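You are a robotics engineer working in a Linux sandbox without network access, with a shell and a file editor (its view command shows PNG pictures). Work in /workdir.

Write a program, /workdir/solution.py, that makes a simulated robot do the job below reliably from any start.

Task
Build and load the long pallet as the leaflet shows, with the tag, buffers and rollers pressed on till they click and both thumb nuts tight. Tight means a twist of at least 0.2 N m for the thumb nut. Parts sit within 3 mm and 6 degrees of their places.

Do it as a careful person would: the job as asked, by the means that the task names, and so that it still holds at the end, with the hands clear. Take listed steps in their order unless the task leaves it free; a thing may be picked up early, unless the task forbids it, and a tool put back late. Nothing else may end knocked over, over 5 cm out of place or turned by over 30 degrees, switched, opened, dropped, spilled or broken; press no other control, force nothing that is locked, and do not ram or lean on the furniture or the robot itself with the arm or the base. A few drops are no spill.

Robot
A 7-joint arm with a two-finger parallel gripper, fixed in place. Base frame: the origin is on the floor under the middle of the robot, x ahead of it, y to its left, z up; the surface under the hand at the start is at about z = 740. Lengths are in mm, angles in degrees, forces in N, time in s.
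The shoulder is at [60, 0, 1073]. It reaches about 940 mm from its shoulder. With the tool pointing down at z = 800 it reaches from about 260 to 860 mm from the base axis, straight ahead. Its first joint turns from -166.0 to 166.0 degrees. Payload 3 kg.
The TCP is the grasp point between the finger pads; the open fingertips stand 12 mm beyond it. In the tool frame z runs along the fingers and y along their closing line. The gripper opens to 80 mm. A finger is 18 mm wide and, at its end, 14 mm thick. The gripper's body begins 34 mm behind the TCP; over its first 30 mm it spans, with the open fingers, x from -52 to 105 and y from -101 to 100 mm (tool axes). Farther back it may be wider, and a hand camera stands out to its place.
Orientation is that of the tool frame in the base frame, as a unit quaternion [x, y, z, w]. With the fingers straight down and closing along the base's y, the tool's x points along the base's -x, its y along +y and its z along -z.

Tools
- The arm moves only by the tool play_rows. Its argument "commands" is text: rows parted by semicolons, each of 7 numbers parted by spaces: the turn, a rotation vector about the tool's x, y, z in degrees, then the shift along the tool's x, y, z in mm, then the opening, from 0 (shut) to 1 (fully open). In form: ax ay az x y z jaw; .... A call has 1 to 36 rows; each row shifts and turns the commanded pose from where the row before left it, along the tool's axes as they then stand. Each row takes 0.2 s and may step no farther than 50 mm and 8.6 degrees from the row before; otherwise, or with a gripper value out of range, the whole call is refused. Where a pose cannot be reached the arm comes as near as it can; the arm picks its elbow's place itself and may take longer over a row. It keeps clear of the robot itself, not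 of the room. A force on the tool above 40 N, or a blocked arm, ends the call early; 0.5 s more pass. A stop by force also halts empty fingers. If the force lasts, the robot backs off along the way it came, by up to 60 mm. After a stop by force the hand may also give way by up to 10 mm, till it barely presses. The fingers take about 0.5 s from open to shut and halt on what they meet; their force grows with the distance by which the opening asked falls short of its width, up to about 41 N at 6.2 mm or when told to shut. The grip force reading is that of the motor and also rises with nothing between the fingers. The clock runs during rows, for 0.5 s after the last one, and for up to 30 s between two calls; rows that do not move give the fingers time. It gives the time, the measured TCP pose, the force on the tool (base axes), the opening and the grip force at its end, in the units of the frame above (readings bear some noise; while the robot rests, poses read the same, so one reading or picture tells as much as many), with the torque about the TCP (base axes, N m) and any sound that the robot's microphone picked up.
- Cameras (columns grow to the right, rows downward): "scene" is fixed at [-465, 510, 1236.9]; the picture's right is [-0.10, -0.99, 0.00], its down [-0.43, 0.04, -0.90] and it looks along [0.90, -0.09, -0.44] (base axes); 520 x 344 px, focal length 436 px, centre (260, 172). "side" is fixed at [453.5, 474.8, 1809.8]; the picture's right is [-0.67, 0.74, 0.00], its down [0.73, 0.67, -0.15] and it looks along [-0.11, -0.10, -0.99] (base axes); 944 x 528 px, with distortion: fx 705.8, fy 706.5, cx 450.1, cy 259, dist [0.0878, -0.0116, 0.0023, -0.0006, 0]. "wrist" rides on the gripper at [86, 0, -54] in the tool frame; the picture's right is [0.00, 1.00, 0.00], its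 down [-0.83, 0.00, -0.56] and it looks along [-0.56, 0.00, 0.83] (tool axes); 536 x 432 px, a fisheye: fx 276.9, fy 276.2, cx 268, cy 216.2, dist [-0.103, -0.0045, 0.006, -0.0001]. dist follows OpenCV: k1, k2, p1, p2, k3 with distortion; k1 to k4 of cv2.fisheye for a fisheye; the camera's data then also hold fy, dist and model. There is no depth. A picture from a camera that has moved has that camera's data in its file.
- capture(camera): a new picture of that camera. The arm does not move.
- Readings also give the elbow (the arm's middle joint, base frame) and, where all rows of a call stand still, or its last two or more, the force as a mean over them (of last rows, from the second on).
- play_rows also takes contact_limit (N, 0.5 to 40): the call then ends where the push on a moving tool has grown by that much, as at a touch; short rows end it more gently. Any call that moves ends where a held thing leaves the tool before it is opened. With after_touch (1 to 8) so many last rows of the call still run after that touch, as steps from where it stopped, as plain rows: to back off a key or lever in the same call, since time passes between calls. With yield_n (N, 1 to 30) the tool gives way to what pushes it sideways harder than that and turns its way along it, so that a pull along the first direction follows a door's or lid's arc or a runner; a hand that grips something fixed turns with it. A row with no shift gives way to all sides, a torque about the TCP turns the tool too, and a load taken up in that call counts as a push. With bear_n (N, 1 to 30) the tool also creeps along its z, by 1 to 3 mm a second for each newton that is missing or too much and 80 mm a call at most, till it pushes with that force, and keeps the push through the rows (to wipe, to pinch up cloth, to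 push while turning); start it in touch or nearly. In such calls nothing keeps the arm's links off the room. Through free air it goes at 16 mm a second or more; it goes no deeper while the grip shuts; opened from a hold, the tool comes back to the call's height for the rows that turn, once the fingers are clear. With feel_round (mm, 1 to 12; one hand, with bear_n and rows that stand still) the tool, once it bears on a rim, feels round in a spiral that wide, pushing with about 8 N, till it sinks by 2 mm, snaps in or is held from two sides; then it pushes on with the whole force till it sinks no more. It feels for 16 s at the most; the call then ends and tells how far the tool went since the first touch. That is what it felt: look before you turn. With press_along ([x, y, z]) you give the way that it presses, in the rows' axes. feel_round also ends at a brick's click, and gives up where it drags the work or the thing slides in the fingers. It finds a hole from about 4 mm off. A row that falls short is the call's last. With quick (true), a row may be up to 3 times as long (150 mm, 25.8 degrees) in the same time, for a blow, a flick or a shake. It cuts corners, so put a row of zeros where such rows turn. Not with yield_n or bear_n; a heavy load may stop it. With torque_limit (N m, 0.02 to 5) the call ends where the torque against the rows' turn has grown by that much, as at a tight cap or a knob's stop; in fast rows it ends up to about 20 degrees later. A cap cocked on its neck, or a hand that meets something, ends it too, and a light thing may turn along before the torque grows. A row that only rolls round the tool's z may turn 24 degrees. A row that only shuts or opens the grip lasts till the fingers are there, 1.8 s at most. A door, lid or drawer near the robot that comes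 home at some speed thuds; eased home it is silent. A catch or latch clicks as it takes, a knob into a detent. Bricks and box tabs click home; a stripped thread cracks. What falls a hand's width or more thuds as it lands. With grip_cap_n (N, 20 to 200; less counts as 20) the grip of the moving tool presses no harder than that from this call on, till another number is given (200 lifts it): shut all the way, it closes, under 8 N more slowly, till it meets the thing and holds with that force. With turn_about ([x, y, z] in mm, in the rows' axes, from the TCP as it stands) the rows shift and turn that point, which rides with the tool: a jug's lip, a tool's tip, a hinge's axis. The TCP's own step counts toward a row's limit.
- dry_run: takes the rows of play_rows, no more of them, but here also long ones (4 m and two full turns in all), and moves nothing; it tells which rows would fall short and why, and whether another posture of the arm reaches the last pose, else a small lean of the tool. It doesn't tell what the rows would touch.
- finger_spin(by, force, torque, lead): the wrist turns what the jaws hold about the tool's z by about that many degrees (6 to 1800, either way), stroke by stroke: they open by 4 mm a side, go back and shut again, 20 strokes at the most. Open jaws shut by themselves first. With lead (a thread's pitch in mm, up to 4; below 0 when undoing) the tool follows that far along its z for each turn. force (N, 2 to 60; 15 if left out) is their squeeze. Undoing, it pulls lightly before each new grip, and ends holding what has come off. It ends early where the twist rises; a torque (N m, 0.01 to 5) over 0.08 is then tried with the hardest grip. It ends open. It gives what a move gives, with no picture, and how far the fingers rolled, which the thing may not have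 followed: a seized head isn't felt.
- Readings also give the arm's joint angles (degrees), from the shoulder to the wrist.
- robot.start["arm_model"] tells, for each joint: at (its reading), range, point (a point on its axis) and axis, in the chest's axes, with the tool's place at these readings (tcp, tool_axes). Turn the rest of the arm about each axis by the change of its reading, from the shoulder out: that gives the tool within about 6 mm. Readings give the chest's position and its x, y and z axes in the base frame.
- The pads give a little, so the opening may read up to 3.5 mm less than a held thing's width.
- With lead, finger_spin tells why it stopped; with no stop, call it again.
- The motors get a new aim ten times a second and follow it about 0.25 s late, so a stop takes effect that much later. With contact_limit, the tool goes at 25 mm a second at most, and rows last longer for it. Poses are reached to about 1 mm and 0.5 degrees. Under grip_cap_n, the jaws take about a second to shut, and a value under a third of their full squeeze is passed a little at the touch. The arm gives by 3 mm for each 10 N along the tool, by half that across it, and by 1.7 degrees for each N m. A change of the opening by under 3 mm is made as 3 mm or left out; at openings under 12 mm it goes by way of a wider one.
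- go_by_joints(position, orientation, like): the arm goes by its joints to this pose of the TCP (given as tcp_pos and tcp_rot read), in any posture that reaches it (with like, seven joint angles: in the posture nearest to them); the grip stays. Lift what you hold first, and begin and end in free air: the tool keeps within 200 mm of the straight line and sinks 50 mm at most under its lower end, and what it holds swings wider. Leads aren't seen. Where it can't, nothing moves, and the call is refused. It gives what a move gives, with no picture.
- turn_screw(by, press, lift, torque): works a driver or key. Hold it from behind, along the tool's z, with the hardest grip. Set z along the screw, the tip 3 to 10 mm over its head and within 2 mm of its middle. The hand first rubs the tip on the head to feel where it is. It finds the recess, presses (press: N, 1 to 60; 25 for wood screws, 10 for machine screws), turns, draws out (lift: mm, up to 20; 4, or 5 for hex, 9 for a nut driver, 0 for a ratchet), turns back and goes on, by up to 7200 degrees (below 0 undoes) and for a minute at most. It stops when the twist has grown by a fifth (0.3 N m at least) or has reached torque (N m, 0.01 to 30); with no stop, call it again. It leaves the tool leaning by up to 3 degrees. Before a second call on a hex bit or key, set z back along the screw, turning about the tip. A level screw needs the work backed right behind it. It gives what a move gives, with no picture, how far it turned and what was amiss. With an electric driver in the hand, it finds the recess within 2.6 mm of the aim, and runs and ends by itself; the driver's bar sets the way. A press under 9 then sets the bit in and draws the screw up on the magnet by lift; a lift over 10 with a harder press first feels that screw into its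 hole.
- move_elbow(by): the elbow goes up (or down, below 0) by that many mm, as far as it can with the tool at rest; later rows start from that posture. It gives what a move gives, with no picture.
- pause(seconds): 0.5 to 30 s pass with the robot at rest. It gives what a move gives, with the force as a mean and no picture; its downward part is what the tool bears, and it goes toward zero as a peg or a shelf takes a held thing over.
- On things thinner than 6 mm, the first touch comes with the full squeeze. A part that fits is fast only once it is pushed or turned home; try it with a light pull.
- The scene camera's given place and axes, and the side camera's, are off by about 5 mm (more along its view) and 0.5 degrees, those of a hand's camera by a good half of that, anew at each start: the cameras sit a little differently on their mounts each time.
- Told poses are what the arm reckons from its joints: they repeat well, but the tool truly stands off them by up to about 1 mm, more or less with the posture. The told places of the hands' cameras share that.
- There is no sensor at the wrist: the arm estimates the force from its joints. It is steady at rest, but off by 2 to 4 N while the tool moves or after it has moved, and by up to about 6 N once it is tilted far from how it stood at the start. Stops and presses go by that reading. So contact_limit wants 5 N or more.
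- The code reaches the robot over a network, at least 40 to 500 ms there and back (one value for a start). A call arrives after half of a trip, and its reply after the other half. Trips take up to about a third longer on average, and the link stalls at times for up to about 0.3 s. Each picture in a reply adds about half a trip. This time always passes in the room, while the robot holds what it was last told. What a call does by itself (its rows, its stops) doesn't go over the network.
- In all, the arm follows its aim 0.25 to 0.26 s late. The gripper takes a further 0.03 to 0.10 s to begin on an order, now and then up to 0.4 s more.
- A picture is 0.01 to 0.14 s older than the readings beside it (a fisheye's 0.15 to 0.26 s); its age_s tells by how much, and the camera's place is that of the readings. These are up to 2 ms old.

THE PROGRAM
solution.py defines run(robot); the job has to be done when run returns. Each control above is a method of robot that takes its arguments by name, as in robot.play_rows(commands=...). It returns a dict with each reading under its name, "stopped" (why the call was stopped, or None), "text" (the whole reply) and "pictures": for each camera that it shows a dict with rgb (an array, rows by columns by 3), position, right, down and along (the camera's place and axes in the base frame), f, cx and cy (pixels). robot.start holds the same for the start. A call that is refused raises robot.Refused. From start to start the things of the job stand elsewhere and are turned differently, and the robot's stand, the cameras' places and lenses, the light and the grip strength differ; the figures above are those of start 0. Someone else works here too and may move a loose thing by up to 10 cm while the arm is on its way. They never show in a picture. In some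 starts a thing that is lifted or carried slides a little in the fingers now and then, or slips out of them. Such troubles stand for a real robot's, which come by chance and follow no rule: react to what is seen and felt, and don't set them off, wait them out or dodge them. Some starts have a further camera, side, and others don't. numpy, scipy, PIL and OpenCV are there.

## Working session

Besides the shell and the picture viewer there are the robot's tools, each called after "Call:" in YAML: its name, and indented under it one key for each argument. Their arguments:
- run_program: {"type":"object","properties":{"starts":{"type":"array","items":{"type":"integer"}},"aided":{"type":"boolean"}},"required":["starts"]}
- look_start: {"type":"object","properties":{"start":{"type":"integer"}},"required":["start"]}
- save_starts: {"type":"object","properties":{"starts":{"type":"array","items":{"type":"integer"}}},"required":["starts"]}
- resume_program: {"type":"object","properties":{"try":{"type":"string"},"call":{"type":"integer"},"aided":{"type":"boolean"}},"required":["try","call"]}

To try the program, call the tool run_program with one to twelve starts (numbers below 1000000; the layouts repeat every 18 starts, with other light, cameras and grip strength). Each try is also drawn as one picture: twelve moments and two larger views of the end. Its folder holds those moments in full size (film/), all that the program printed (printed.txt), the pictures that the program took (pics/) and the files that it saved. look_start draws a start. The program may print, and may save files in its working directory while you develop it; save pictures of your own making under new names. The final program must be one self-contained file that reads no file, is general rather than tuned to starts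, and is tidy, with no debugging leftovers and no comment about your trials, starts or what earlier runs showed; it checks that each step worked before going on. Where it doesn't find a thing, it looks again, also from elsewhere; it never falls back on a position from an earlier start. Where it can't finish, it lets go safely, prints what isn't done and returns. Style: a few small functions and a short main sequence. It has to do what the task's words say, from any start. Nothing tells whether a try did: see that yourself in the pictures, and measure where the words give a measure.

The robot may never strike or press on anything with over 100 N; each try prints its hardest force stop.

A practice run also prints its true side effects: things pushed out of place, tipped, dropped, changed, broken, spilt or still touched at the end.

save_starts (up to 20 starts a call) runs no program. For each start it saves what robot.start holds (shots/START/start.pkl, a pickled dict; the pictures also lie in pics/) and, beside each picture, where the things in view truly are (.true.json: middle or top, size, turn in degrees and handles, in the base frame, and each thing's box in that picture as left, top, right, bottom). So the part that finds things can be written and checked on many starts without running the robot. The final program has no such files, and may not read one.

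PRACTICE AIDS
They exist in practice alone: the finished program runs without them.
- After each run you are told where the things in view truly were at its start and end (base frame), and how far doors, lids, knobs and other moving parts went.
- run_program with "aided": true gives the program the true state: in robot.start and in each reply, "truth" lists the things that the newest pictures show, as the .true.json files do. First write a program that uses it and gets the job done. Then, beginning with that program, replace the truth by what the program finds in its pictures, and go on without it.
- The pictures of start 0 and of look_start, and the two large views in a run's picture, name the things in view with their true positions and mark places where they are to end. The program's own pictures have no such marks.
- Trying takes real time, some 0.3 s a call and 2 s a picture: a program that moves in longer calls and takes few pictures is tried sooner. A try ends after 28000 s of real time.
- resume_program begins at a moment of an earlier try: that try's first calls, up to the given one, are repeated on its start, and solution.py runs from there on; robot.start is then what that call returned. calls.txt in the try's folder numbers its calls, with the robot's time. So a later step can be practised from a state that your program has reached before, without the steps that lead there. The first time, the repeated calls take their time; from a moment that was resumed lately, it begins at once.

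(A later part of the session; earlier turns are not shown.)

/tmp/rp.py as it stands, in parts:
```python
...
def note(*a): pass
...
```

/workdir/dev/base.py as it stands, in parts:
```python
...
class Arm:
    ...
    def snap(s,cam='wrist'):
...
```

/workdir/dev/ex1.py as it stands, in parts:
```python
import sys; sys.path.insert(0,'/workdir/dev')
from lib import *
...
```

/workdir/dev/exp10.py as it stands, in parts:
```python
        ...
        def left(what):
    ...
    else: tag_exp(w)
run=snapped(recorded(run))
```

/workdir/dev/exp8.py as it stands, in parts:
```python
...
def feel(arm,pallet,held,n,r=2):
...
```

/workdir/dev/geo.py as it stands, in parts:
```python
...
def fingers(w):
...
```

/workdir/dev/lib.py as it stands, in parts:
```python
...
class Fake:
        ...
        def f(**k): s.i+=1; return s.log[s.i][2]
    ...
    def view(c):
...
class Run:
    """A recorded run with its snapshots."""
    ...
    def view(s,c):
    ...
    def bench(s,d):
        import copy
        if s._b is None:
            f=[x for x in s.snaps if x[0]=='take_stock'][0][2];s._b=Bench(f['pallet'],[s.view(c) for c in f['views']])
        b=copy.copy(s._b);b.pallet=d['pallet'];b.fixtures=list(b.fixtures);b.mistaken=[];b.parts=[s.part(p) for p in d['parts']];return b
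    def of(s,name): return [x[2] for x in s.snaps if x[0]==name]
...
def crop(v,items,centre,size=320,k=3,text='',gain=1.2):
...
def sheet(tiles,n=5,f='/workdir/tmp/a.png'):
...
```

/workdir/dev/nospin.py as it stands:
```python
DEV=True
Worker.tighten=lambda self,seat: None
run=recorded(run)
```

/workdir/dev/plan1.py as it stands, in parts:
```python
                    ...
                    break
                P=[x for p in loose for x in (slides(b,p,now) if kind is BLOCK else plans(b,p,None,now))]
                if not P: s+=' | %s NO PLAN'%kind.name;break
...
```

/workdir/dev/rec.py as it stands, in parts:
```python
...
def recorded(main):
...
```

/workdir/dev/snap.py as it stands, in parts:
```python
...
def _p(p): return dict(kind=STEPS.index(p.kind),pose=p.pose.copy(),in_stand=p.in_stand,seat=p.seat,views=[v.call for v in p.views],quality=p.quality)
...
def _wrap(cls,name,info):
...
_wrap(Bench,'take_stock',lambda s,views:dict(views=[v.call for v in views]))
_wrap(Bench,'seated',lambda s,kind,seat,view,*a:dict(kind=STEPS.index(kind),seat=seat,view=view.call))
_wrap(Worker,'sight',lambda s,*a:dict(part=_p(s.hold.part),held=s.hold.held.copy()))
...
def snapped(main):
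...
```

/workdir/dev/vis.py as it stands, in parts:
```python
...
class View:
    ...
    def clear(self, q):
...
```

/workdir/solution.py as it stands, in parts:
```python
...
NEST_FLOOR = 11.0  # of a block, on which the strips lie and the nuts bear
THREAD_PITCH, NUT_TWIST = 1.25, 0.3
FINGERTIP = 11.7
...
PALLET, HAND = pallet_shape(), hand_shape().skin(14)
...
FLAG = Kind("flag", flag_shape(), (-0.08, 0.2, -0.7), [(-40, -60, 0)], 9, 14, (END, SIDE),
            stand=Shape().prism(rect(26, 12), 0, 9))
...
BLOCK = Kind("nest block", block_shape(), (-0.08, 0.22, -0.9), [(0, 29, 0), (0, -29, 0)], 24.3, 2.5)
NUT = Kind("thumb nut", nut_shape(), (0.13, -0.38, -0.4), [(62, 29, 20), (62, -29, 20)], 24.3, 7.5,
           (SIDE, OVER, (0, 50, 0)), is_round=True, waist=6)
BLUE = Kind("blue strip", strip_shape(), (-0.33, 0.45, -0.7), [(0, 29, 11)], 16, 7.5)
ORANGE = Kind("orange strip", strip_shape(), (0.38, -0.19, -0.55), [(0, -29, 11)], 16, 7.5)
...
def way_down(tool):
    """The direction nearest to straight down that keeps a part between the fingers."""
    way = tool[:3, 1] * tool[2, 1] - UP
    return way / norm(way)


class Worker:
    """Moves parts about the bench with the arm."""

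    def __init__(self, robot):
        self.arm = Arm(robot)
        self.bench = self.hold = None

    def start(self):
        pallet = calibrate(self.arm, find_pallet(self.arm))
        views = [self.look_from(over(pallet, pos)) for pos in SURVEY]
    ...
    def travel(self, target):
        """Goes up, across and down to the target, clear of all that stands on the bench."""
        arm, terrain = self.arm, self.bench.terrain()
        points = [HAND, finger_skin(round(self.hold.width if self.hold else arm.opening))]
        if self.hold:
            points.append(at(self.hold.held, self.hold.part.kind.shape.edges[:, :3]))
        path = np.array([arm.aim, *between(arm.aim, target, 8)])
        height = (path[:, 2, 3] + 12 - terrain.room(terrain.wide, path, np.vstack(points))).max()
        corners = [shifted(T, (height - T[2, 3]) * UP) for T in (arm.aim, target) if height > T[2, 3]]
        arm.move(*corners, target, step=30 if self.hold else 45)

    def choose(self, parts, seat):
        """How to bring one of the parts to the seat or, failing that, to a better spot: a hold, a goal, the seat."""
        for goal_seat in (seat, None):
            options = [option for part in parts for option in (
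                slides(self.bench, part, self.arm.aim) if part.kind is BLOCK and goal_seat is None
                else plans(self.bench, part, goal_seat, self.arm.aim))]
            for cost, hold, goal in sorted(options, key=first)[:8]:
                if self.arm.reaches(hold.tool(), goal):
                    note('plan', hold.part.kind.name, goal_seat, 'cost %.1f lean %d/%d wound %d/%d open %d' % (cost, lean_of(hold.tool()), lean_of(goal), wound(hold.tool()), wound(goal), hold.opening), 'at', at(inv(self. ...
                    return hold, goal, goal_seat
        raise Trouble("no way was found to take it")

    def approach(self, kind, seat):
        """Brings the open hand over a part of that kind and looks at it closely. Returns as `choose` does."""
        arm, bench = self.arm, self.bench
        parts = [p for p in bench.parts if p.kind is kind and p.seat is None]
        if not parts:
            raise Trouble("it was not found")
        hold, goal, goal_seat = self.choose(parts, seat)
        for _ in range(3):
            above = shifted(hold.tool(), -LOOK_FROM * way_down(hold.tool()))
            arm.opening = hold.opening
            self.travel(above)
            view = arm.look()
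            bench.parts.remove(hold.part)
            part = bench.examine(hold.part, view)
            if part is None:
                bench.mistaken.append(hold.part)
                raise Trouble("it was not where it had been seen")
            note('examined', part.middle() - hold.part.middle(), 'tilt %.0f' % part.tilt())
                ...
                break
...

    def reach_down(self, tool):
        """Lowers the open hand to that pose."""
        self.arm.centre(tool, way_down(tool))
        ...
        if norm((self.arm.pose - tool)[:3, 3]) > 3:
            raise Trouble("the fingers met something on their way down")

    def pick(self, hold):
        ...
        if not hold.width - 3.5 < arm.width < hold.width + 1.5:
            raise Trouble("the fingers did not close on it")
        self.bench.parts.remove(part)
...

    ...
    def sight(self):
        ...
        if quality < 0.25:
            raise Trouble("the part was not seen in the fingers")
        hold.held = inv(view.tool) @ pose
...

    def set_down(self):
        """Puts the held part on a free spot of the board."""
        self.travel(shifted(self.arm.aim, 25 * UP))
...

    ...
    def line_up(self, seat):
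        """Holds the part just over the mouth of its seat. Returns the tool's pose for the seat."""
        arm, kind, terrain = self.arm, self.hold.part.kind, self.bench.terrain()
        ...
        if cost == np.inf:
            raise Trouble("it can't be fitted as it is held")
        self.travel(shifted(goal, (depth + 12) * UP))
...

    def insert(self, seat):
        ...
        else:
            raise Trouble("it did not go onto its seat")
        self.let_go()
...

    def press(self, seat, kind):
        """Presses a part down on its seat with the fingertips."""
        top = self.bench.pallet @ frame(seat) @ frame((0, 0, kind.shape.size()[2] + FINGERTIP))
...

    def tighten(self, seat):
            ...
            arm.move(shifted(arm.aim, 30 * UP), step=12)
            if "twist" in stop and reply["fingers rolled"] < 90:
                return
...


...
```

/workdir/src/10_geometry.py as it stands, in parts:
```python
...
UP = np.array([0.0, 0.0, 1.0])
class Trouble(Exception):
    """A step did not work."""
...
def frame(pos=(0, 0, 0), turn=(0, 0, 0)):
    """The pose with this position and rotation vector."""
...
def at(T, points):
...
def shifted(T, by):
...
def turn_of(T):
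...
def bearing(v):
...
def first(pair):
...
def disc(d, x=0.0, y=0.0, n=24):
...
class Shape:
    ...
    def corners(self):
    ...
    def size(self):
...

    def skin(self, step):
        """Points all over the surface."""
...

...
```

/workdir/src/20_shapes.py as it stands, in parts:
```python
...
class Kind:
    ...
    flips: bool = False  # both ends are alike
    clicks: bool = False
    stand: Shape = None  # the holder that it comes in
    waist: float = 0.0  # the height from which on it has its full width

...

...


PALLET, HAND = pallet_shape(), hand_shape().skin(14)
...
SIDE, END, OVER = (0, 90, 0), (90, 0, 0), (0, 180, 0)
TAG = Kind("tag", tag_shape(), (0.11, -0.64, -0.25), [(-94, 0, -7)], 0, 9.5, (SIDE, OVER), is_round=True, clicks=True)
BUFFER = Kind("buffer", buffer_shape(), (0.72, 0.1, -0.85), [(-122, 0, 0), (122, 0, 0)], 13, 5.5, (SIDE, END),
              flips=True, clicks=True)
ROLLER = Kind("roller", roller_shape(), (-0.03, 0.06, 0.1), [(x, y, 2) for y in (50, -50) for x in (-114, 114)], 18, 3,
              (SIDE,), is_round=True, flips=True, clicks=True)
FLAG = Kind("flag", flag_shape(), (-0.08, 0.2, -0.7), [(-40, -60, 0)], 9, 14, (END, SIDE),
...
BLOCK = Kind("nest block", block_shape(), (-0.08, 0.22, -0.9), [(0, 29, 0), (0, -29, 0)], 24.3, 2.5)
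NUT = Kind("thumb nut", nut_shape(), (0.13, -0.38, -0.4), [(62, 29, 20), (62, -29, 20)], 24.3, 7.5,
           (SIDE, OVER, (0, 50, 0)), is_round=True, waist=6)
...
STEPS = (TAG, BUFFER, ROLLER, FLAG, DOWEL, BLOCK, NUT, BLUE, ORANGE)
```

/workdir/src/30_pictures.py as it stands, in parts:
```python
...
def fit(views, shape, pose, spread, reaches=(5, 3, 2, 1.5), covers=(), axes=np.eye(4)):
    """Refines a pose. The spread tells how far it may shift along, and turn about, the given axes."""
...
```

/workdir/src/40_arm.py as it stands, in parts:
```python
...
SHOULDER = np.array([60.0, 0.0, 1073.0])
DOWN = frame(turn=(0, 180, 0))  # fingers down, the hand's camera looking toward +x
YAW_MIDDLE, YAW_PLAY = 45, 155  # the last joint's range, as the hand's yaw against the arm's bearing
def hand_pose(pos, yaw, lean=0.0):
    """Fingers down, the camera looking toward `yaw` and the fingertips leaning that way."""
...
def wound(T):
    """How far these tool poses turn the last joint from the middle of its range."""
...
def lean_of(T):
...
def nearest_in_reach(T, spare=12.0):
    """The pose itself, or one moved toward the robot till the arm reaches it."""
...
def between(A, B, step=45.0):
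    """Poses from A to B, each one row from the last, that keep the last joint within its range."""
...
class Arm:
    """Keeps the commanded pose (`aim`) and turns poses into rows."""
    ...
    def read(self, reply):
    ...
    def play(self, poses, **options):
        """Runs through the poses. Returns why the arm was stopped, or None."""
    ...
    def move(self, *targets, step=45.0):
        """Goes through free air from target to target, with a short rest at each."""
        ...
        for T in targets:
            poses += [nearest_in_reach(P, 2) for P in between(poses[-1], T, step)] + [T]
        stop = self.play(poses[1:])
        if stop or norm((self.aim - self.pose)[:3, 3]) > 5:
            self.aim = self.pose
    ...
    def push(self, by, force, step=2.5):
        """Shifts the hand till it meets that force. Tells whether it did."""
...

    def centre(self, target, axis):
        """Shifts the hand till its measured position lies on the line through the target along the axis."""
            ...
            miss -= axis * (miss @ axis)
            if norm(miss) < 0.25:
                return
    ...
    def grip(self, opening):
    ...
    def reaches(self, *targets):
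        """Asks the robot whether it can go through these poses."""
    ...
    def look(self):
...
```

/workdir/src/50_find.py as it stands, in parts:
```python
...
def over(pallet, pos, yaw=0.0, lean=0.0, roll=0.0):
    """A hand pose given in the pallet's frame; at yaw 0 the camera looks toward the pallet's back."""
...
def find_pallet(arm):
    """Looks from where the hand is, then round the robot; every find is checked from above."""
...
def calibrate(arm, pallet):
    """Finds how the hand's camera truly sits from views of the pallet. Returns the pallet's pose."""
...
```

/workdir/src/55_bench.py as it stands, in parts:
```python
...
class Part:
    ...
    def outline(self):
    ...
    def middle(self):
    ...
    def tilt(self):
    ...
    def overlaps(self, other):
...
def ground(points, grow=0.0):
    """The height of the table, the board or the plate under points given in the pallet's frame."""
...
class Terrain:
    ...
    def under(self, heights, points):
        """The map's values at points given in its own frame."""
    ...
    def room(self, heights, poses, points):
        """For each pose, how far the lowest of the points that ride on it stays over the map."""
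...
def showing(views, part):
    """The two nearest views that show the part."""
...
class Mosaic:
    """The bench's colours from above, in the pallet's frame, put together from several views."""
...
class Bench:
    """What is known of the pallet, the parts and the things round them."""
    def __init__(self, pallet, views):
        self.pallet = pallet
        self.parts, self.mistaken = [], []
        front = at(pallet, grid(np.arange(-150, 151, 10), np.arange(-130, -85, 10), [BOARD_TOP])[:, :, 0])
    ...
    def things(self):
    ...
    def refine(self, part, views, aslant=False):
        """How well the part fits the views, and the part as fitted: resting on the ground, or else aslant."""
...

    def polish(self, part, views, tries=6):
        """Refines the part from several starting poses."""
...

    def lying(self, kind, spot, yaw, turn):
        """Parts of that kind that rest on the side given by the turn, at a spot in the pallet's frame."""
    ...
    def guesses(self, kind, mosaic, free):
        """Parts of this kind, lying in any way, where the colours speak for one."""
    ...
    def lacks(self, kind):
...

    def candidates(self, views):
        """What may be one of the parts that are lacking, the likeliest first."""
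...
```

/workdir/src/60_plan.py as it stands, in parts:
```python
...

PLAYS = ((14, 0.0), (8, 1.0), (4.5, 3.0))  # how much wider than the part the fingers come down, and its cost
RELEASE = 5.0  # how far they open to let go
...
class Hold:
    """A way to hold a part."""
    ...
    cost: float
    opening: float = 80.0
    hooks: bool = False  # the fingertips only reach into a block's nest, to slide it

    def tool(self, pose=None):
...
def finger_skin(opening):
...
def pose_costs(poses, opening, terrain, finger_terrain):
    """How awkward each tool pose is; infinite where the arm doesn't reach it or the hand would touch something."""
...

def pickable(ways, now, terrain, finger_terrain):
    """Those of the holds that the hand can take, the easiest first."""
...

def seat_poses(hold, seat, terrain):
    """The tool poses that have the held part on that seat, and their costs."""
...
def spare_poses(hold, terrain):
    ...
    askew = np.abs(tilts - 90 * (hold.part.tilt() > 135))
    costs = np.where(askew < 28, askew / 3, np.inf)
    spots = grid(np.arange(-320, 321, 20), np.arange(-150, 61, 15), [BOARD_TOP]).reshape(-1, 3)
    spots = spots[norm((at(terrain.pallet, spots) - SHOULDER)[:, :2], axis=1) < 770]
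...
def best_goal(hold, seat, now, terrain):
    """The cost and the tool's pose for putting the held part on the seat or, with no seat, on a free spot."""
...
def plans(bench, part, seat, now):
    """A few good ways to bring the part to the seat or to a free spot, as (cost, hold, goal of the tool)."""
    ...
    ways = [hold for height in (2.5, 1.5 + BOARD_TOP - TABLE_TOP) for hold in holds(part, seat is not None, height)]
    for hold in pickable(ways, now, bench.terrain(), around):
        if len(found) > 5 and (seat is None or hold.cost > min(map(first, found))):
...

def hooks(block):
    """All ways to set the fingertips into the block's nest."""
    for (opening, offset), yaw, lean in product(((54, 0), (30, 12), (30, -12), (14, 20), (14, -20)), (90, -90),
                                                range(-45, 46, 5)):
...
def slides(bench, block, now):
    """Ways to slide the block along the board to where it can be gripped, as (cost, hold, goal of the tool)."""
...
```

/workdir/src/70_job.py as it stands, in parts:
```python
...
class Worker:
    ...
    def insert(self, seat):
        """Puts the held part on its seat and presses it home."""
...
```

View /workdir/tmp/a.png

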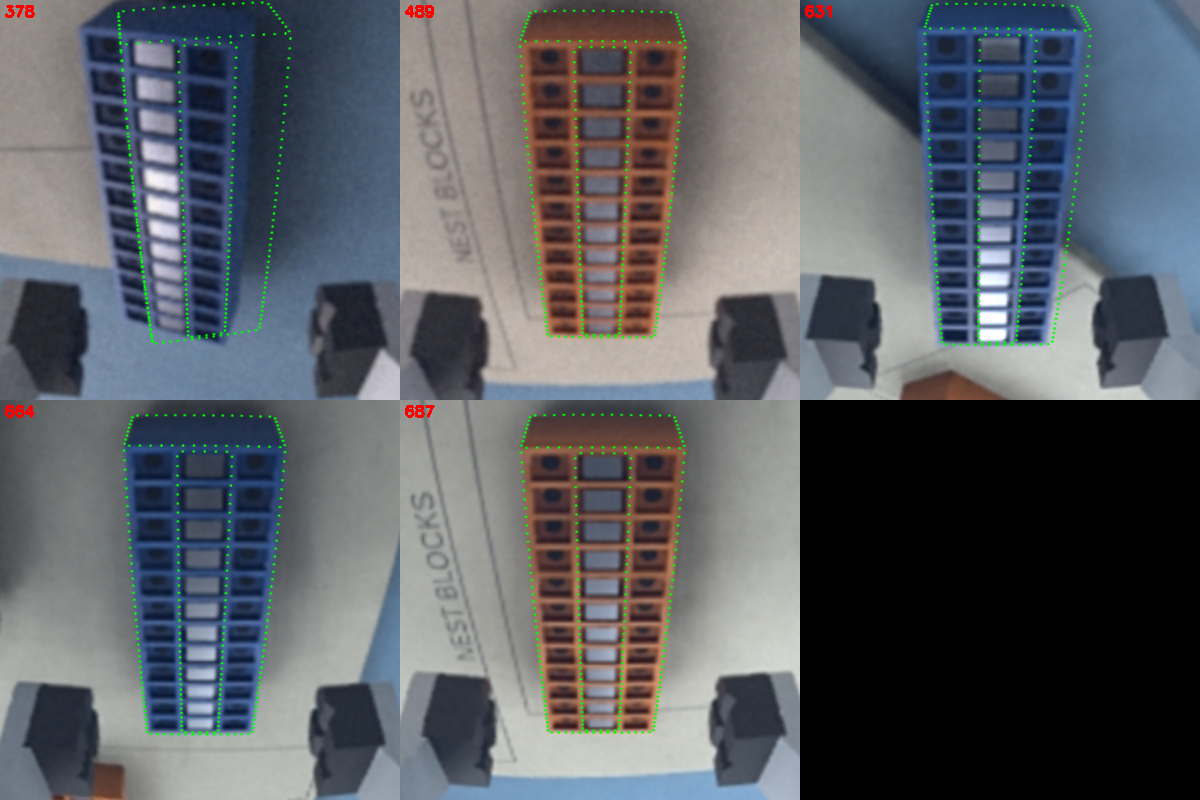

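```bash
cd /workdir && cp -r src tmp/src_v1 && python3 - <<'E'
def edit(p,pairs):
    s=open(p).read()
    for a,b in pairs:
        if isinstance(a,tuple):
            i=s.index(a[0]);j=s.index(a[1],i) if a[1] else len(s);s=s[:i]+b+s[j:]
        else:
            assert a in s,a;s=s.replace(a,b)
    open(p,'w').write(s)
open('dev/ed.py','w').write('''def edit(p,pairs):
    p='/workdir/'+p;s=open(p).read()
    for a,b in pairs:
        if isinstance(a,tuple):
            i=s.index(a[0]);j=s.index(a[1],i) if a[1] else len(s);s=s[:i]+b+s[j:]
        else:
            assert a in s,a;s=s.replace(a,b)
    open(p,'w').write(s)
''')
edit('src/20_shapes.py',[
("    clicks: bool = False\n","    clicks: bool = False\n    force: float = 8.0  # with which it is pushed on while it is held\n"),
("              flips=True, clicks=True)","              flips=True, clicks=True, force=22)"),
("is_round=True, flips=True, clicks=True)","is_round=True, flips=True, clicks=True, force=22)"),
("[(-94, 0, -7)], 0, 9.5,","[(-94, 0, -8)], 0, 10,"),
("[(62, 29, 20), (62, -29, 20)]","[(62, 29, 20.5), (62, -29, 20.5)]"),
])
edit('src/55_bench.py',[
("        self.parts, self.mistaken = [], []","        self.parts = []\n        self.doubted = []  # what looked like a part and was none"),
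(("    def polish(","    def lying("),'''    def polish(self, part, views, shifts=(5, 10)):
        """Refines the part from starting poses all round its own."""
        best = self.refine(part, views)
        for shift in shifts:
            part = best[1]
            for k, (x, y) in enumerate(disc(2 * shift, n=6)):
                pose = frame(part.middle() + (x, y, 0), (0, 0, 4 * (k % 3 - 1))) @ frame(-part.middle()) @ part.pose
                best = max(best, self.refine(replace(part, pose=pose), views), key=first)
        return best

'''),
(("    def candidates(",None),'''    def doubts(self, part):
        return sum(p.kind is part.kind and p.overlaps(part) for p in self.doubted)

    def candidates(self, views):
        """What may be one of the parts that are lacking, the likeliest first."""
        mosaic, terrain, found = Mosaic(self, views), self.terrain(), []
        tops = terrain.under(terrain.near, mosaic.points[..., :2] - terrain.CORNER)
        x, y = mosaic.points[..., 0], mosaic.points[..., 1]
        free = (tops < ground(mosaic.points) + 8) & (y > self.table_edge + 5) & (np.abs(x) < 580)
        for kind in filter(self.lacks, STEPS):
            for guess in self.guesses(kind, mosaic, free):
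                nearest = showing(views, guess)
                if nearest:
                    quality, part = self.refine(guess, nearest)
                    quality, part = self.polish(part, nearest, [5]) if 0.15 < quality < 0.55 else (quality, part)
                    found.append(replace(part, quality=quality))
        found = [part for part in found if part.quality > 0.28 and self.doubts(part) < 3]
        return sorted(found, key=lambda p: -p.quality * (1.4 if p.tilt() < 25 else 1) * 0.6 ** self.doubts(p))

    def take_stock(self, views):
        """Forgets the loose parts that aren't where they were, and finds those that are lacking."""
        for part in [p for p in self.parts if p.seat is None and showing(views, p)]:
            self.parts.remove(part)
            quality, found = self.refine(part, showing(views, part), aslant=self.on_plate(part))
            if quality > 0.7 * part.quality:
                self.parts.append(found)
        for part in self.candidates(views):
            if any(part.overlaps(p) for p in self.parts):
                continue
            if self.lacks(part.kind):
                quality, part = self.polish(part, part.views)
                self.parts.append(replace(part, quality=quality))
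            elif not self.doubts(part):
                self.doubted.append(part)

    def on_plate(self, part):
        return ground(at(inv(self.pallet), part.middle())) == 0

    def examine(self, part, view):
        """The part as a close view shows it, or None if it isn't there."""
        quality, found = self.polish(part, [view])
        if quality < 0.6 and not part.in_stand:
            spot = at(inv(self.pallet), found.middle())
            others = [self.refine(p, [view]) for turn in ((0, 0, 0), *part.kind.rests) if part.kind.rests
                      for yaw in range(0, 180, 30) for p in self.lying(part.kind, spot, yaw, turn)]
            others += [self.refine(p, [view, *part.views], aslant=True) for p in (found, part)]
            quality, found = max([(1.25 * quality, found), *others], key=first)
        return found if quality > 0.3 else None

    def astray(self, part, views):
        """How the views show the part to sit, if that is clearly not as it should. Else None."""
        shape, covers = part.kind.shape, [(PALLET, self.pallet)] + [(p.kind.shape, p.pose) for p in self.parts if p is not part]
        _, proper = fit(views, shape, part.pose, (0.3, 0.3, 0.7, 1, 1, 0.5), (3, 2, 1.5), covers, self.pallet)
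        rises = np.arange(0, part.kind.mouth - at(inv(self.pallet), part.pose[:3, 3])[2] + 3, 4)
        pose, quality = max((fit(views, shape, shifted(part.pose, rise * UP), (1, 1, 3, 10, 10, 2), (7, 5, 3, 2, 1.5),
                                 covers, self.pallet) for rise in rises), key=lambda f: f[1])
        if proper < 0.2 or (quality > 1.25 * proper and shape.apart(pose, part.pose) > 3):
            return Part(part.kind, pose, quality=quality / 2)
        return None
'''),
])
edit('src/10_geometry.py',[
("    def skin(self, step):",'''    def apart(self, A, B):
        """The farthest that a corner lies apart at the two poses."""
        return norm(at(A, self.corners()) - at(B, self.corners()), axis=1).max()

    def skin(self, step):'''),
])
E
cat > dev/seat1.py <<'E'
import sys; sys.path.insert(0,'/workdir/dev')
from lib import *
def probe(b,part,views):
    shape, covers = part.kind.shape, [(PALLET, b.pallet)] + [(p.kind.shape, p.pose) for p in b.parts if p is not part]
    _, proper = fit(views, shape, part.pose, (0.3, 0.3, 0.7, 1, 1, 0.5), (3, 2, 1.5), covers, b.pallet)
    rises = np.arange(0, part.kind.mouth - at(inv(b.pallet), part.pose[:3, 3])[2] + 3, 4)
    pose, quality = max((fit(views, shape, shifted(part.pose, rise * UP), (1, 1, 3, 10, 10, 2), (7, 5, 3, 2, 1.5),covers, b.pallet) for rise in rises), key=lambda f: f[1])
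    return '%.2f x%.2f d%.1f %s'%(proper,quality/proper,shape.apart(pose,part.pose),'ASTRAY' if b.astray(part,views) else '      ')
for name in sys.argv[1:]:
    R=Run(name)
    for d in R.of('seated'):
        b=R.bench(d);k=STEPS[d['kind']];v=R.view(d['view'])
        seat=min(k.seats,key=lambda s:norm(np.subtract(s,d['seat'])))
        print(name[4:],'%-12s'%k.name,d['view'],'|',probe(b,Part(k,b.pallet@frame(seat)),[v]),'| low:',probe(b,Part(k,b.pallet@frame(np.subtract(seat,(0,0,4)))),[v]))
E
python3 dev/ex1.py blue 012_start3; python3 dev/seat1.py 012_start3 012_start22
```

```text
012_start3 378 blue strip [-315.54 -170.82  -13.9 ] tilt 16 polish 0.25 tilt 2 so 0.74 -> [4.22 1.99 4.14] tilt 0
start3 tag          58 | 0.16 x1.78 d4.7 ASTRAY | low: 0.12 x2.66 d8.7 ASTRAY
start3 buffer       83 | 0.81 x1.06 d1.1        | low: 0.28 x3.07 d4.0 ASTRAY
start3 buffer       108 | 0.82 x1.06 d0.8        | low: 0.39 x2.21 d4.0 ASTRAY
start3 roller       132 | 0.52 x1.12 d1.3        | low: 0.10 x5.81 d5.3 ASTRAY
start3 roller       158 | 0.75 x1.08 d1.6        | low: 0.25 x3.20 d5.4 ASTRAY
start3 roller       182 | 0.70 x1.04 d1.3        | low: 0.27 x2.68 d5.3 ASTRAY
start3 roller       228 | 0.79 x1.15 d2.9        | low: 0.37 x2.43 d6.7 ASTRAY
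start3 flag         248 | 0.43 x1.27 d4.4 ASTRAY | low: 0.43 x1.33 d2.7       
start3 dowel        270 | 0.77 x1.02 d0.7        | low: 0.51 x1.54 d4.4 ASTRAY
start3 dowel        292 | 0.78 x1.04 d1.5        | low: 0.49 x1.67 d5.2 ASTRAY
start3 nest block   312 | 0.66 x1.00 d1.3        | low: 0.40 x1.64 d5.2 ASTRAY
start3 nest block   334 | 0.66 x1.01 d0.9        | low: 0.43 x1.55 d4.8 ASTRAY
start3 thumb nut    353 | 0.72 x1.05 d0.8        | low: 0.17 x4.56 d4.7 ASTRAY
start3 thumb nut    375 | 0.74 x1.07 d1.2        | low: 0.58 x1.36 d4.5 ASTRAY
start3 orange strip 511 | 0.51 x1.42 d5.6 ASTRAY | low: 0.42 x1.71 d9.6 ASTRAY
start22 tag          60 | 0.66 x1.14 d2.1        | low: 0.32 x2.38 d2.8       
start22 buffer       86 | 0.82 x1.04 d1.1        | low: 0.25 x3.56 d4.2 ASTRAY
start22 buffer       107 | 0.88 x1.01 d0.9        | low: 0.36 x2.50 d3.8 ASTRAY
start22 roller       131 | 0.69 x1.04 d1.1        | low: 0.30 x2.42 d5.0 ASTRAY
start22 roller       157 | 0.75 x1.13 d1.6        | low: 0.30 x2.81 d5.3 ASTRAY
start22 roller       248 | 0.71 x1.04 d1.5        | low: 0.27 x2.72 d5.4 ASTRAY
start22 roller       293 | 0.76 x1.17 d1.7        | low: 0.26 x3.47 d5.4 ASTRAY
start22 flag         315 | 0.37 x1.05 d0.8        | low: 0.41 x1.07 d5.0       
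start22 dowel        340 | 0.72 x1.03 d0.7        | low: 0.41 x1.79 d4.2 ASTRAY
start22 dowel        359 | 0.82 x1.07 d2.2        | low: 0.55 x1.58 d6.0 ASTRAY
start22 nest block   376 | 0.67 x1.02 d1.2        | low: 0.37 x1.84 d4.7 ASTRAY
start22 thumb nut    573 | 0.78 x1.07 d1.0        | low: 0.64 x1.30 d4.3 ASTRAY
start22 thumb nut    628 | 0.86 x1.03 d0.9        | low: 0.70 x1.27 d4.2 ASTRAY
start22 blue strip   684 | 0.51 x1.39 d12.7 ASTRAY | low: 0.55 x1.30 d16.6 ASTRAY
start22 orange strip 703 | 0.28 x1.40 d15.5 ASTRAY | low: 0.38 x1.49 d11.5 ASTRAY
```

```bash
cd /workdir && python3 - <<'E'
import sys; sys.path.insert(0,'/workdir/dev')
from lib import *
tiles=[]
for name in ('012_start3','012_start22'):
    R=Run(name)
    for d in R.of('seated'):
        b=R.bench(d);k=STEPS[d['kind']];v=R.view(d['view'])
        if k in (FLAG,BLUE,ORANGE):
            P=b.pallet@frame(k.seats[0]);tiles.append(crop(v,[(k.shape,P)],at(P,k.shape.middle()),400,4 if k is FLAG else 2,str(d['view']),1.4))
    d=[d for d in R.of('examine') if STEPS[d['part']['kind']] is FLAG][0];v=R.view(d['view']);b=R.bench(d);p=b.examine(R.part(d['part']),v)
    if name[-1]=='2': tiles.append(crop(v,[(p.outline(),p.pose)],p.middle(),400,4,str(d['view']),1.4))
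sheet(tiles,3)
E
```

```text
(no output)
```

View /workdir/tmp/a.png

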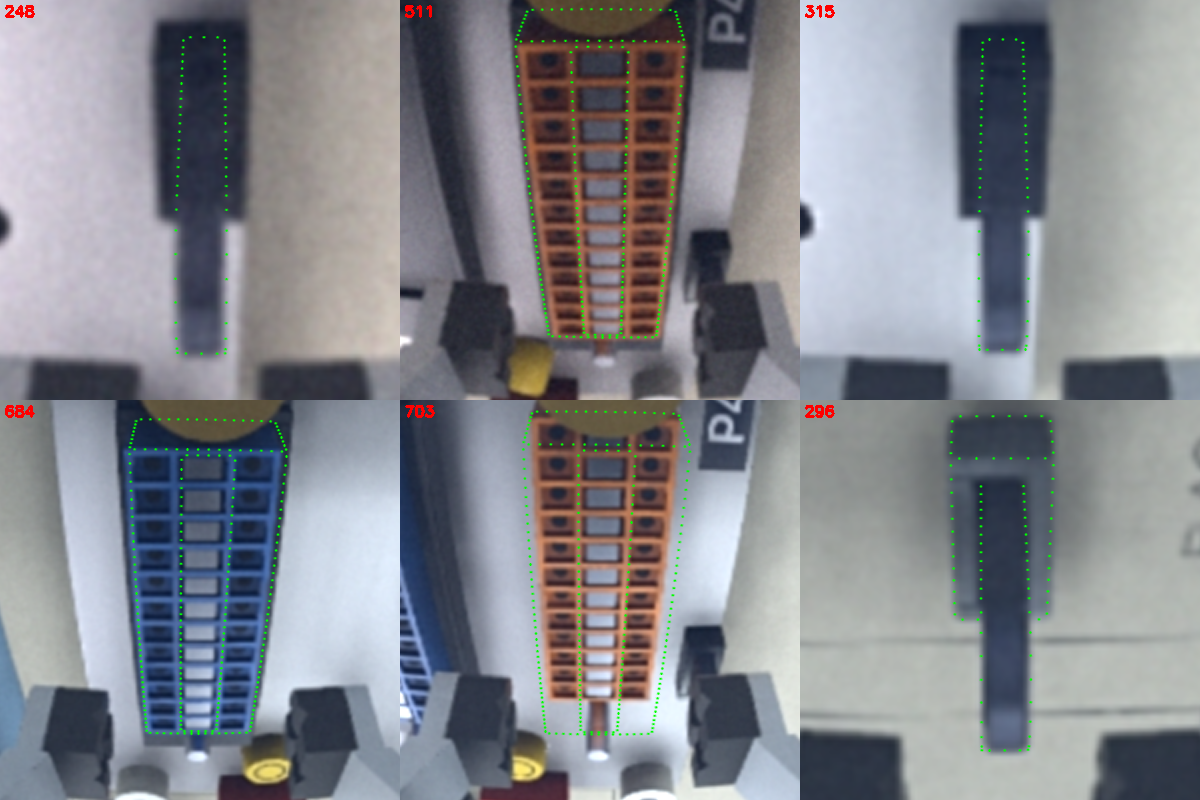

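```bash
cd /workdir && python3 - <<'E'
import sys; sys.path.insert(0,'dev')
from ed import edit
edit('src/60_plan.py',[
("""    opening: float = 80.0
    hooks: bool = False  # the fingertips only reach into a block's nest, to slide it
""","""    sense: int = 1  # -1 where the fingers press outward
    opening: float = 80.0
"""),
(("def pickable(","def seat_poses("),'''def nest_holds(block):
    """Ways to hold a block from within its nest, for where there is no room or reach to grip it across."""
    for yaw, lean in product((90, -90), range(-45, 46, 5)):
        grasp = hand_pose((0, 0, 0), yaw, lean)
        tips = at(grasp, [(-9, 0, FINGERTIP), (9, 0, FINGERTIP)])
        lowest = tips[:, 2].min()
        grasp[:3, 3] = 0, -tips[tips[:, 2] < lowest + 4, 1].mean(), NEST_FLOOR + 1.5 - lowest
        yield Hold(block, inv(grasp), 61, 0, sense=-1)


def pickable(ways, now, terrain, finger_terrain):
    """Those of the holds that the hand can take, the easiest first."""
    found = []
    for width, sense in {(hold.width, hold.sense) for hold in ways}:
        alike = [hold for hold in ways if hold.width == width]
        poses, openings = np.array([hold.tool() for hold in alike]), width + sense * PLAYS
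        costs = np.array([pose_costs(poses, opening, terrain, finger_terrain) for opening in openings]).T + PLAY_COSTS
        found += [replace(hold, cost=hold.cost + c.min() + turn / 120, opening=openings[c.argmin()])
                  for hold, c, turn in zip(alike, costs, np.abs(wound(poses) - wound(now)))]
    return sorted((hold for hold in found if hold.cost < np.inf), key=lambda hold: hold.cost)


'''),
("PLAYS = ((14, 0.0), (8, 1.0), (4.5, 3.0))  # how much wider than the part the fingers come down, and its cost","PLAYS, PLAY_COSTS = np.array([14, 8, 4.5]), (0, 1, 3)  # how much wider than the part the fingers come down"),
("askew / 3, np.inf)","askew / 2, np.inf)"),
("np.arange(-150, 61, 15)","np.arange(-150, 31, 15)"),
("""    for hold in pickable(ways""","""    if part.kind is BLOCK and seat is None and part.tilt() < 25:
        ways += nest_holds(part)
    for hold in pickable(ways"""),
(("\n\ndef hooks(",None),""),
])
edit('src/40_arm.py',[
("poses += [nearest_in_reach(P, 2) for P in between(poses[-1], T, step)] + [T]","poses += [nearest_in_reach(P, 2) for P in (*between(poses[-1], T, step), T)]"),
("        if stop or norm((self.aim - self.pose)[:3, 3]) > 5:","        if stop or norm((self.aim - self.pose)[:3, 3]) > 6:"),
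("            if norm(miss) < 0.25:","            if norm(miss) < 0.35:"),
("    def centre(self",'''    def feel(self, width, force):
        """Feels round for the way down, then pushes on with that force."""
        self.play([self.aim] * 3, bear_n=force, feel_round=width, press_along=list(-self.aim[2, :3]))

    def centre(self'''),
])
E
cat > src/70_job.py <<'E'


# ---------------------------------------------------------------- handling parts

SURVEY = [(x, -85, 170) for x in (370, 230, 60, -110, -280)] + [(x, 45, 170) for x in (-230, 20, 280)]
LOOK_FROM = 32.0  # the height over a part from which it is examined before it is gripped


def way_down(tool):
    """The direction nearest to straight down that keeps a part between the fingers."""
    way = tool[:3, 1] * tool[2, 1] - UP
    return way / norm(way)


class Worker:
    """Moves parts about the bench with the arm."""

    def __init__(self, robot):
        self.arm = Arm(robot)
        self.bench = self.hold = None
        self.searches = 0

    def start(self):
        pallet = calibrate(self.arm, find_pallet(self.arm))
        views = [self.look_from(over(pallet, pos)) for pos in SURVEY]
        self.bench = Bench(pallet, views)
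        self.bench.take_stock(views)

    def look_from(self, pose):
        self.arm.move(pose)
        return self.arm.look()

    def search(self):
        """Looks over the whole bench again, from other places each time."""
        self.searches += 1
        shift, yaw = ((0, 0), (-70, 20), (70, -20))[self.searches % 3]
        poses = [over(self.bench.pallet, (x + shift, y, z), yaw) for x, y, z in SURVEY]
        self.arm.opening = 80.0
        self.travel(poses[0])
        self.bench.take_stock([self.look_from(pose) for pose in poses])

    def travel(self, target):
        """Goes up, across and down to the target, clear of all that stands on the bench."""
        arm, terrain = self.arm, self.bench.terrain()
        points = [HAND, finger_skin(round(self.hold.width if self.hold else arm.opening))]
        if self.hold:
            points.append(at(self.hold.held, self.hold.part.kind.shape.edges[:, :3]))
        path = np.array([arm.aim, *between(arm.aim, target, 8)])
        heights = np.maximum(terrain.wide, 0) if len(path) > 4 else terrain.wide
        height = (path[:, 2, 3] + 12 - terrain.room(heights, path, np.vstack(points))).max()
        corners = [shifted(T, (height - T[2, 3]) * UP) for T in (arm.aim, target) if height > T[2, 3]]
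        arm.move(*corners, target, step=30 if self.hold else 45)

    def rise(self):
        self.arm.move(shifted(self.arm.pose, -35 * way_down(self.arm.pose)), step=12)

    def choose(self, parts, seat):
        """A hold on one of the parts, and whether it serves for the seat or only to move the part to a better spot."""
        for goal_seat in (seat, None):
            options = [option for part in parts for option in plans(self.bench, part, goal_seat, self.arm.aim)]
            for _, hold, goal in sorted(options, key=first)[:8]:
                if self.arm.reaches(hold.tool(), goal):
                    return hold, goal_seat is not None
        self.bench.parts = [p for p in self.bench.parts if p not in parts]
        self.bench.doubted += parts
        raise Trouble("no way was found to take it")

    def approach(self, kind, seat):
        """Brings the open hand over a part of that kind and looks at it closely. Returns as `choose` does."""
        arm, bench = self.arm, self.bench
        parts = [p for p in bench.parts if p.kind is kind and p.seat is None]
        if not parts:
            raise Trouble("it was not found")
        hold, serves = self.choose(list(filter(bench.on_plate, parts)) or parts, seat)
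        for _ in range(3):
            above = shifted(hold.tool(), -LOOK_FROM * way_down(hold.tool()))
            arm.opening = hold.opening
            self.travel(above)
            bench.parts.remove(hold.part)
            part = bench.examine(hold.part, arm.look())
            if part is None:
                bench.doubted.append(hold.part)
                raise Trouble("it was not where it had been seen")
            bench.parts.append(part)
            hold, serves = self.choose([part], seat)
            if norm(hold.tool()[:2, 3] - above[:2, 3]) < 25 and norm(turn_of(inv(above) @ hold.tool())) < 25:
                break
        arm.opening = hold.opening
        self.travel(shifted(hold.tool(), -22 * way_down(hold.tool())))
        return hold, serves

    def reach_down(self, tool):
        """Lowers the open hand to that pose."""
        self.arm.centre(tool, way_down(tool))
        self.arm.push(tool[:3, 3] - self.arm.pose[:3, 3], 8, step=5)
        if norm((self.arm.pose - tool)[:3, 3]) > 3:
            raise Trouble("the fingers met something on their way down")

    def grips(self, hold):
        """Whether the fingers stand as that hold would have them."""
        return -1.5 < hold.sense * (hold.width - self.arm.width) < 4.5

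    def pick(self, hold):
        arm, part = self.arm, hold.part
        self.reach_down(hold.tool())
        if hold.sense < 0:
            arm.push(-6 * UP, 6, step=1)
            arm.move(shifted(arm.aim, UP))
        arm.grip(0 if hold.sense > 0 else hold.width + 11)
        if not self.grips(hold):
            arm.grip(hold.opening)
            raise Trouble("the fingers did not close on it")
        self.bench.parts.remove(part)
        if part.in_stand:
            self.bench.fixtures.append((part.kind.stand, part.pose))
        off = at(inv(arm.pose), hold.tool()[:3, 3]) * (1, 0, 1)
        self.hold = replace(hold, held=shifted(hold.held, off), part=Part(part.kind, part.pose, quality=part.quality))

    def let_go(self):
        """Opens the fingers a little and lifts the hand clear. Returns the part as it was left."""
        arm, hold, self.hold = self.arm, self.hold, None
        part = replace(hold.part, pose=arm.pose @ hold.held)
        self.bench.parts.append(part)
        arm.aim = arm.pose
        arm.grip(arm.width + hold.sense * (1 + RELEASE))
        self.rise()
        return part

    def set_down(self):
        """Puts the held part on a free spot of the board."""
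        self.travel(shifted(self.arm.aim, 25 * UP))
        _, goal = best_goal(self.hold, None, self.arm.aim, self.bench.terrain())
        if goal is not None:
            self.travel(shifted(goal, 12 * UP))
        self.arm.push(-(22 if goal is not None else 120) * UP, 6)
        self.let_go()

    def recover(self):
        """Gets the hand free and empty after a step went wrong."""
        self.rise()
        if self.hold and self.grips(self.hold):
            self.set_down()
        self.hold = None

    def sight(self):
        """Looks whether the held part has shifted in the fingers. Returns the pallet's pose as seen from here."""
        hold, bench, view = self.hold, self.bench, self.arm.look()
        shape, expected = hold.part.kind.shape, view.tool @ hold.held
        near = fit([view], shape, expected, (0.7, 0.3, 0.7, 0.3, 1.5, 0.3), (3, 2, 1.5), bench.things(), view.tool)
        far = fit([view], shape, expected, (4, 0.5, 4, 0.5, 10, 0.5), (12, 9, 7, 5, 3, 2, 1.5), bench.things(), view.tool)
        pose, quality = far if far[1] > 1.2 * near[1] else near
        if quality < 0.25 or not self.grips(hold):
            raise Trouble("the part was not seen in the fingers")
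        if shape.apart(pose, expected) > 2:
            hold.held = inv(view.tool) @ pose
        covers = [(shape, pose)] + [(p.kind.shape, p.pose) for p in bench.parts]
        return fit([view], PALLET, bench.pallet, (1, 1, 0.5, 0.01, 0.01, 0.3), (3, 2, 1.5), covers)[0]

    def line_up(self, seat):
        """Holds the part just over the mouth of its seat. Returns the tool's pose for the seat."""
        arm, depth = self.arm, self.hold.part.kind.mouth - seat[2]
        for _ in range(3):
            cost, goal = best_goal(self.hold, seat, arm.aim, self.bench.terrain())
            if cost == np.inf:
                raise Trouble("it can't be fitted as it is held")
            self.travel(shifted(goal, (depth + 12) * UP))
            held = self.hold.held
            goal = self.sight() @ inv(self.bench.pallet) @ goal
            if self.hold.held is held:
                arm.move(shifted(goal, (depth + 3.5) * UP), step=10)
                arm.centre(goal, UP)
                return goal
        raise Trouble("it keeps shifting in the fingers")

    def insert(self, seat):
        """Lowers the held part onto its seat, and feels for the way in where it lands on a rim."""
        arm, kind, clicks = self.arm, self.hold.part.kind, self.arm.clicks
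        for width in (2, 3, 4):
            bottom = self.line_up(seat)[2, 3]
            arm.push((bottom - 5 - arm.pose[2, 3]) * UP, 6, step=1.5)
            if arm.pose[2, 3] - bottom > (3 if kind.clicks else 1.5) and arm.clicks == clicks:
                arm.feel(width, kind.force)
            if arm.pose[2, 3] - bottom < 3 and kind.clicks and arm.clicks == clicks:
                arm.push(-14 * UP, kind.force, step=1.5)
            if arm.pose[2, 3] - bottom < 2.5 or arm.clicks > clicks:
                return
        raise Trouble("it did not go onto its seat")

    def press(self, kind, seat, force):
        """Presses a part down on its seat with the fingertips."""
        arm, terrain, depth = self.arm, self.bench.terrain(), kind.mouth - seat[2]
        top = self.bench.pallet @ frame(seat) @ frame((0, 0, kind.shape.size()[2] + FINGERTIP))
        poses = np.array([top @ hand_pose((0, 0, 0), yaw, lean) for yaw in range(0, 360, 30) for lean in (-12, 0, 12)])
        arm.opening = 11.0
        costs = pose_costs(shifted(poses, 6 * UP), arm.opening, terrain, terrain) + np.abs(wound(poses) - wound(arm.aim)) / 60
        self.travel(shifted(poses[costs.argmin()], (depth + 6) * UP))
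        arm.centre(poses[costs.argmin()], UP)
        arm.push(-(depth + 24) * UP, force, step=1.5)
        self.rise()

    def views_of(self, part):
        """Pictures of a part on the pallet, from where the hand is and from the front."""
        view, self.arm.opening = self.arm.look(), 80.0
        self.travel(over(self.bench.pallet, at(inv(self.bench.pallet), part.middle()) * (1, 1, 0) + (0, -10, 70)))
        return [view, self.arm.look()]

    def confirm(self, part):
        """Looks whether the part sits as it should. If not, it counts as loose again."""
        found = self.bench.astray(part, self.views_of(part))
        if found:
            part.pose, part.seat, part.views = found.pose, None, found.views
        return not found

    def spin_nut(self, stud, height):
        """Turns the nut whose foot is at that height. Returns how far the fingers rolled, and whether it resisted."""
        arm, pos = self.arm, at(self.bench.pallet, (*stud, height + NUT.tip + FINGERTIP))
        tool = hand_pose(pos, bearing(pos - SHOULDER) + YAW_MIDDLE)
        arm.opening = NUT.shape.size()[0] + 8
        self.travel(shifted(tool, 20 * UP))
        self.reach_down(tool)
        reply = arm.robot.finger_spin(by=1440, force=15, torque=NUT_TWIST, lead=THREAD_PITCH)
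        resisted = "twist" in (arm.read(reply) or "")
        arm.aim, arm.opening = arm.pose, arm.width
        self.rise()
        return abs(reply["fingers rolled"]), resisted
E
cat > src/80_main.py <<'E'


# ---------------------------------------------------------------- the job

def fit_part(worker, kind, seat):
    """One try at bringing a part of that kind to the seat. Returns the part if it sits there now."""
    arm = worker.arm
    hold, serves = worker.approach(kind, seat)
    worker.pick(hold)
    if not serves:
        worker.set_down()
        return None
    clicks = arm.clicks
    worker.insert(seat)
    part = worker.let_go()
    part.pose, part.seat = worker.bench.pallet @ frame(seat), seat
    if not kind.clicks:
        return part if worker.confirm(part) else None
    for force in (28, 34):
        if arm.clicks == clicks and worker.confirm(part):
            worker.press(kind, seat, force)
    if arm.clicks == clicks:
        part.seat = None
    return part if part.seat else None


def fill_seat(worker, kind, seat):
    """Tries till a part of that kind sits on the seat, and returns it."""
    why = "it would not sit properly"
    for _ in range(12):
        try:
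            part = fit_part(worker, kind, seat)
            if part:
                return part
        except Trouble as trouble:
            why = trouble
            worker.recover()
            worker.search()
    raise Trouble(why)


def tighten(worker, nut):
    """Runs the nut down its stud, till it resists the full twist at once."""
    height = nut.seat[2]
    for _ in range(6):
        rolled, resisted = worker.spin_nut(nut.seat[:2], height)
        height = max(NEST_FLOOR, height - rolled / 360 * THREAD_PITCH)
        if resisted and rolled < 90:
            nut.pose = worker.bench.pallet @ frame((*nut.seat[:2], NEST_FLOOR))
            if worker.confirm(nut):
                return
            raise Trouble("it jammed before it was down")
    raise Trouble("it did not get tight")


def run(robot):
    worker = Worker(robot)
    to_do = [(kind, seat) for kind in STEPS for seat in kind.seats]
    try:
        worker.start()
        while to_do:
            part = fill_seat(worker, *to_do[0])
            if part.kind is NUT:
                tighten(worker, part)
            to_do.pop(0)
        print("The pallet is built and loaded.")
    except (Trouble, robot.Refused) as why:
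        print(f"Stopped at the {to_do[0][0].name}: {why}. Not done: {', '.join(kind.name for kind, _ in to_do)}.")
    worker.recover()
E
sed -i 's/return Part(part.kind, pose, quality=quality \/ 2)/return Part(part.kind, pose, views=tuple(views))/' src/55_bench.py
cat > dev/trace.py <<'E'

def _trace(cls,name,fmt):
    f=getattr(cls,name)
    def g(self,*a,**k):
        pre=getattr(getattr(self,'hold',None),'held',None)
        try: r=f(self,*a,**k)
        except Trouble as e:
            if not getattr(e,'noted',0): note('TROUBLE in',name,e);e.noted=1
            raise
        s=fmt(self,r,pre,*a,**k)
        if s: note(s)
        return r
    setattr(cls,name,g)
_G={}
def _loc(b,p): return at(inv(b.pallet),p.middle()).round(1)
def _ch(s,r,pre,parts,seat):
    h=r[0];return 'plan %s %s cost %.1f lean %d wound %d open %d at %s tilt %d'%(h.part.kind.name,seat if r[1] else 'MOVE',h.cost,lean_of(h.tool()),wound(h.tool()),h.opening,_loc(s.bench,h.part),h.part.tilt())
_trace(Worker,'choose',_ch)
_trace(Bench,'examine',lambda s,r,pre,p,v:'examined None' if r is None else 'examined %s tilt %d'%(r.middle()-p.middle(),r.tilt()))
_trace(Bench,'take_stock',lambda s,r,pre,v:'STOCK '+' '.join('%s(%d,%d)%.2f%s'%(p.kind.name[:3],*_loc(s,p)[:2],p.quality,'/%d'%p.tilt() if p.tilt()>5 else '') for p in s.parts if p.seat is None)+' LACKS '*any(map(s.lacks,STEPS)))
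_trace(Bench,'astray',lambda s,r,pre,p,v:'sits %s'%p.kind.name if r is None else 'ASTRAY %s %s tilt %d'%(p.kind.name,r.middle()-p.middle(),r.tilt()))
def _si(s,r,pre):
    h=s.hold;m=h.part.kind.shape.middle()
    return 'sight pallet %s'%at(inv(s.bench.pallet),r[:3,3])+('' if h.held is pre else ' SHIFTED %s %s'%(at(h.held,m)-at(pre,m),turn_of(h.held@inv(pre))))
_trace(Worker,'sight',_si)
def _lu(s,r,pre,seat): _G['goal']=r;_G['name']=s.hold.part.kind.name;return 'lined %s lean %d'%(_off(s.arm),lean_of(r))
def _off(arm):
    g=_G['goal'];d=(arm.pose-g)[:3,3];x=g[:3,0]*(1,1,0);x/=norm(x);return np.array([d@x,d@g[:3,1],d[2]]).round(1)
_trace(Worker,'line_up',_lu)
_trace(Arm,'push',lambda s,r,pre,by,force,step=0:'I %s push%d %s'%(_G['name'],force,_off(s)) if 'goal' in _G else '')
_trace(Arm,'feel',lambda s,r,pre,w,force:'I %s FEEL%d %s'%(_G['name'],w,_off(s)))
_trace(Worker,'insert',lambda s,r,pre,seat:_G.pop('goal') is None and '')
_trace(Worker,'recover',lambda s,r,pre:'recovered')
_trace(Worker,'set_down',lambda s,r,pre:'SET DOWN at %s'%_loc(s.bench,s.bench.parts[-1]))
_trace(Worker,'press',lambda s,r,pre,k,seat,f:'PRESS %s %d clicks %d'%(k.name,f,s.arm.clicks))
_trace(Worker,'spin_nut',lambda s,r,pre,stud,h:'SPIN %.1f %s'%(h,r))
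for _n in ('approach','pick','search','confirm','start'): _trace(Worker,_n,lambda *a,**k:_G.pop('goal',0) is None and '')
E
python3 - <<'E'
import sys; sys.path.insert(0,'/workdir/dev')
from ed import edit
edit('dev/snap.py',[("_wrap(Bench,'seated',lambda s,kind,seat,view,*a:dict(kind=STEPS.index(kind),seat=seat,view=view.call))","_wrap(Bench,'astray',lambda s,part,views:dict(part=_p(part),index=s.parts.index(part),views=[v.call for v in views]))")])
edit('dev/lib.py',[("b.mistaken=[]","b.doubted=[]")])
open('/workdir/dev/full.py','w').write("run=snapped(recorded(run))\n")
open('/workdir/dev/nospin.py','w').write("def tighten(worker,nut): pass\nrun=snapped(recorded(run))\n")
edit('dev/plan1.py',[("(slides(b,p,now) if kind is BLOCK else plans(b,p,None,now))","plans(b,p,None,now)")])
E
./build.sh dev/snap.py dev/trace.py dev/full.py && (python3 dev/det2.py 0 8 > tmp/d1.txt & python3 dev/det2.py 8 16 > tmp/d2.txt; wait; cat tmp/d1.txt tmp/d2.txt)
```

```text
start19 30s n=16
start20 32s n=16
start21 31s n=16 | blue strip q0.39 d3 tilt 15/0 (-313,-165)
start22 30s n=16 | dowel q0.57 d56 tilt 0/0 (240,-59)
start23 35s n=16 | blue strip q0.51 d4 tilt 15/11 (-323,-178) | nest block q0.36 d2 tilt 0/0 (-249,87)
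start24 31s n=16
start27 28s n=16 | nest block q0.49 d3 tilt 0/0 (-213,-51) | blue strip q0.36 d1 tilt 7/8 (-140,-181)
start28 28s n=16
start31 31s n=16
start32 29s n=16
start0 28s n=16 | thumb nut q0.46 d6 tilt 0/90 (274,114)
start4 32s n=16 | dowel q0.59 d54 tilt 0/0 (239,-56) | blue strip q0.36 d1 tilt 10/11 (-147,-173)
start5 26s n=16 | blue strip q0.50 d3 tilt 15/11 (-323,-177) | nest block q0.33 d1 tilt 0/0 (-249,88)
start13 33s n=16
start14 30s n=16
start16 28s n=16
```

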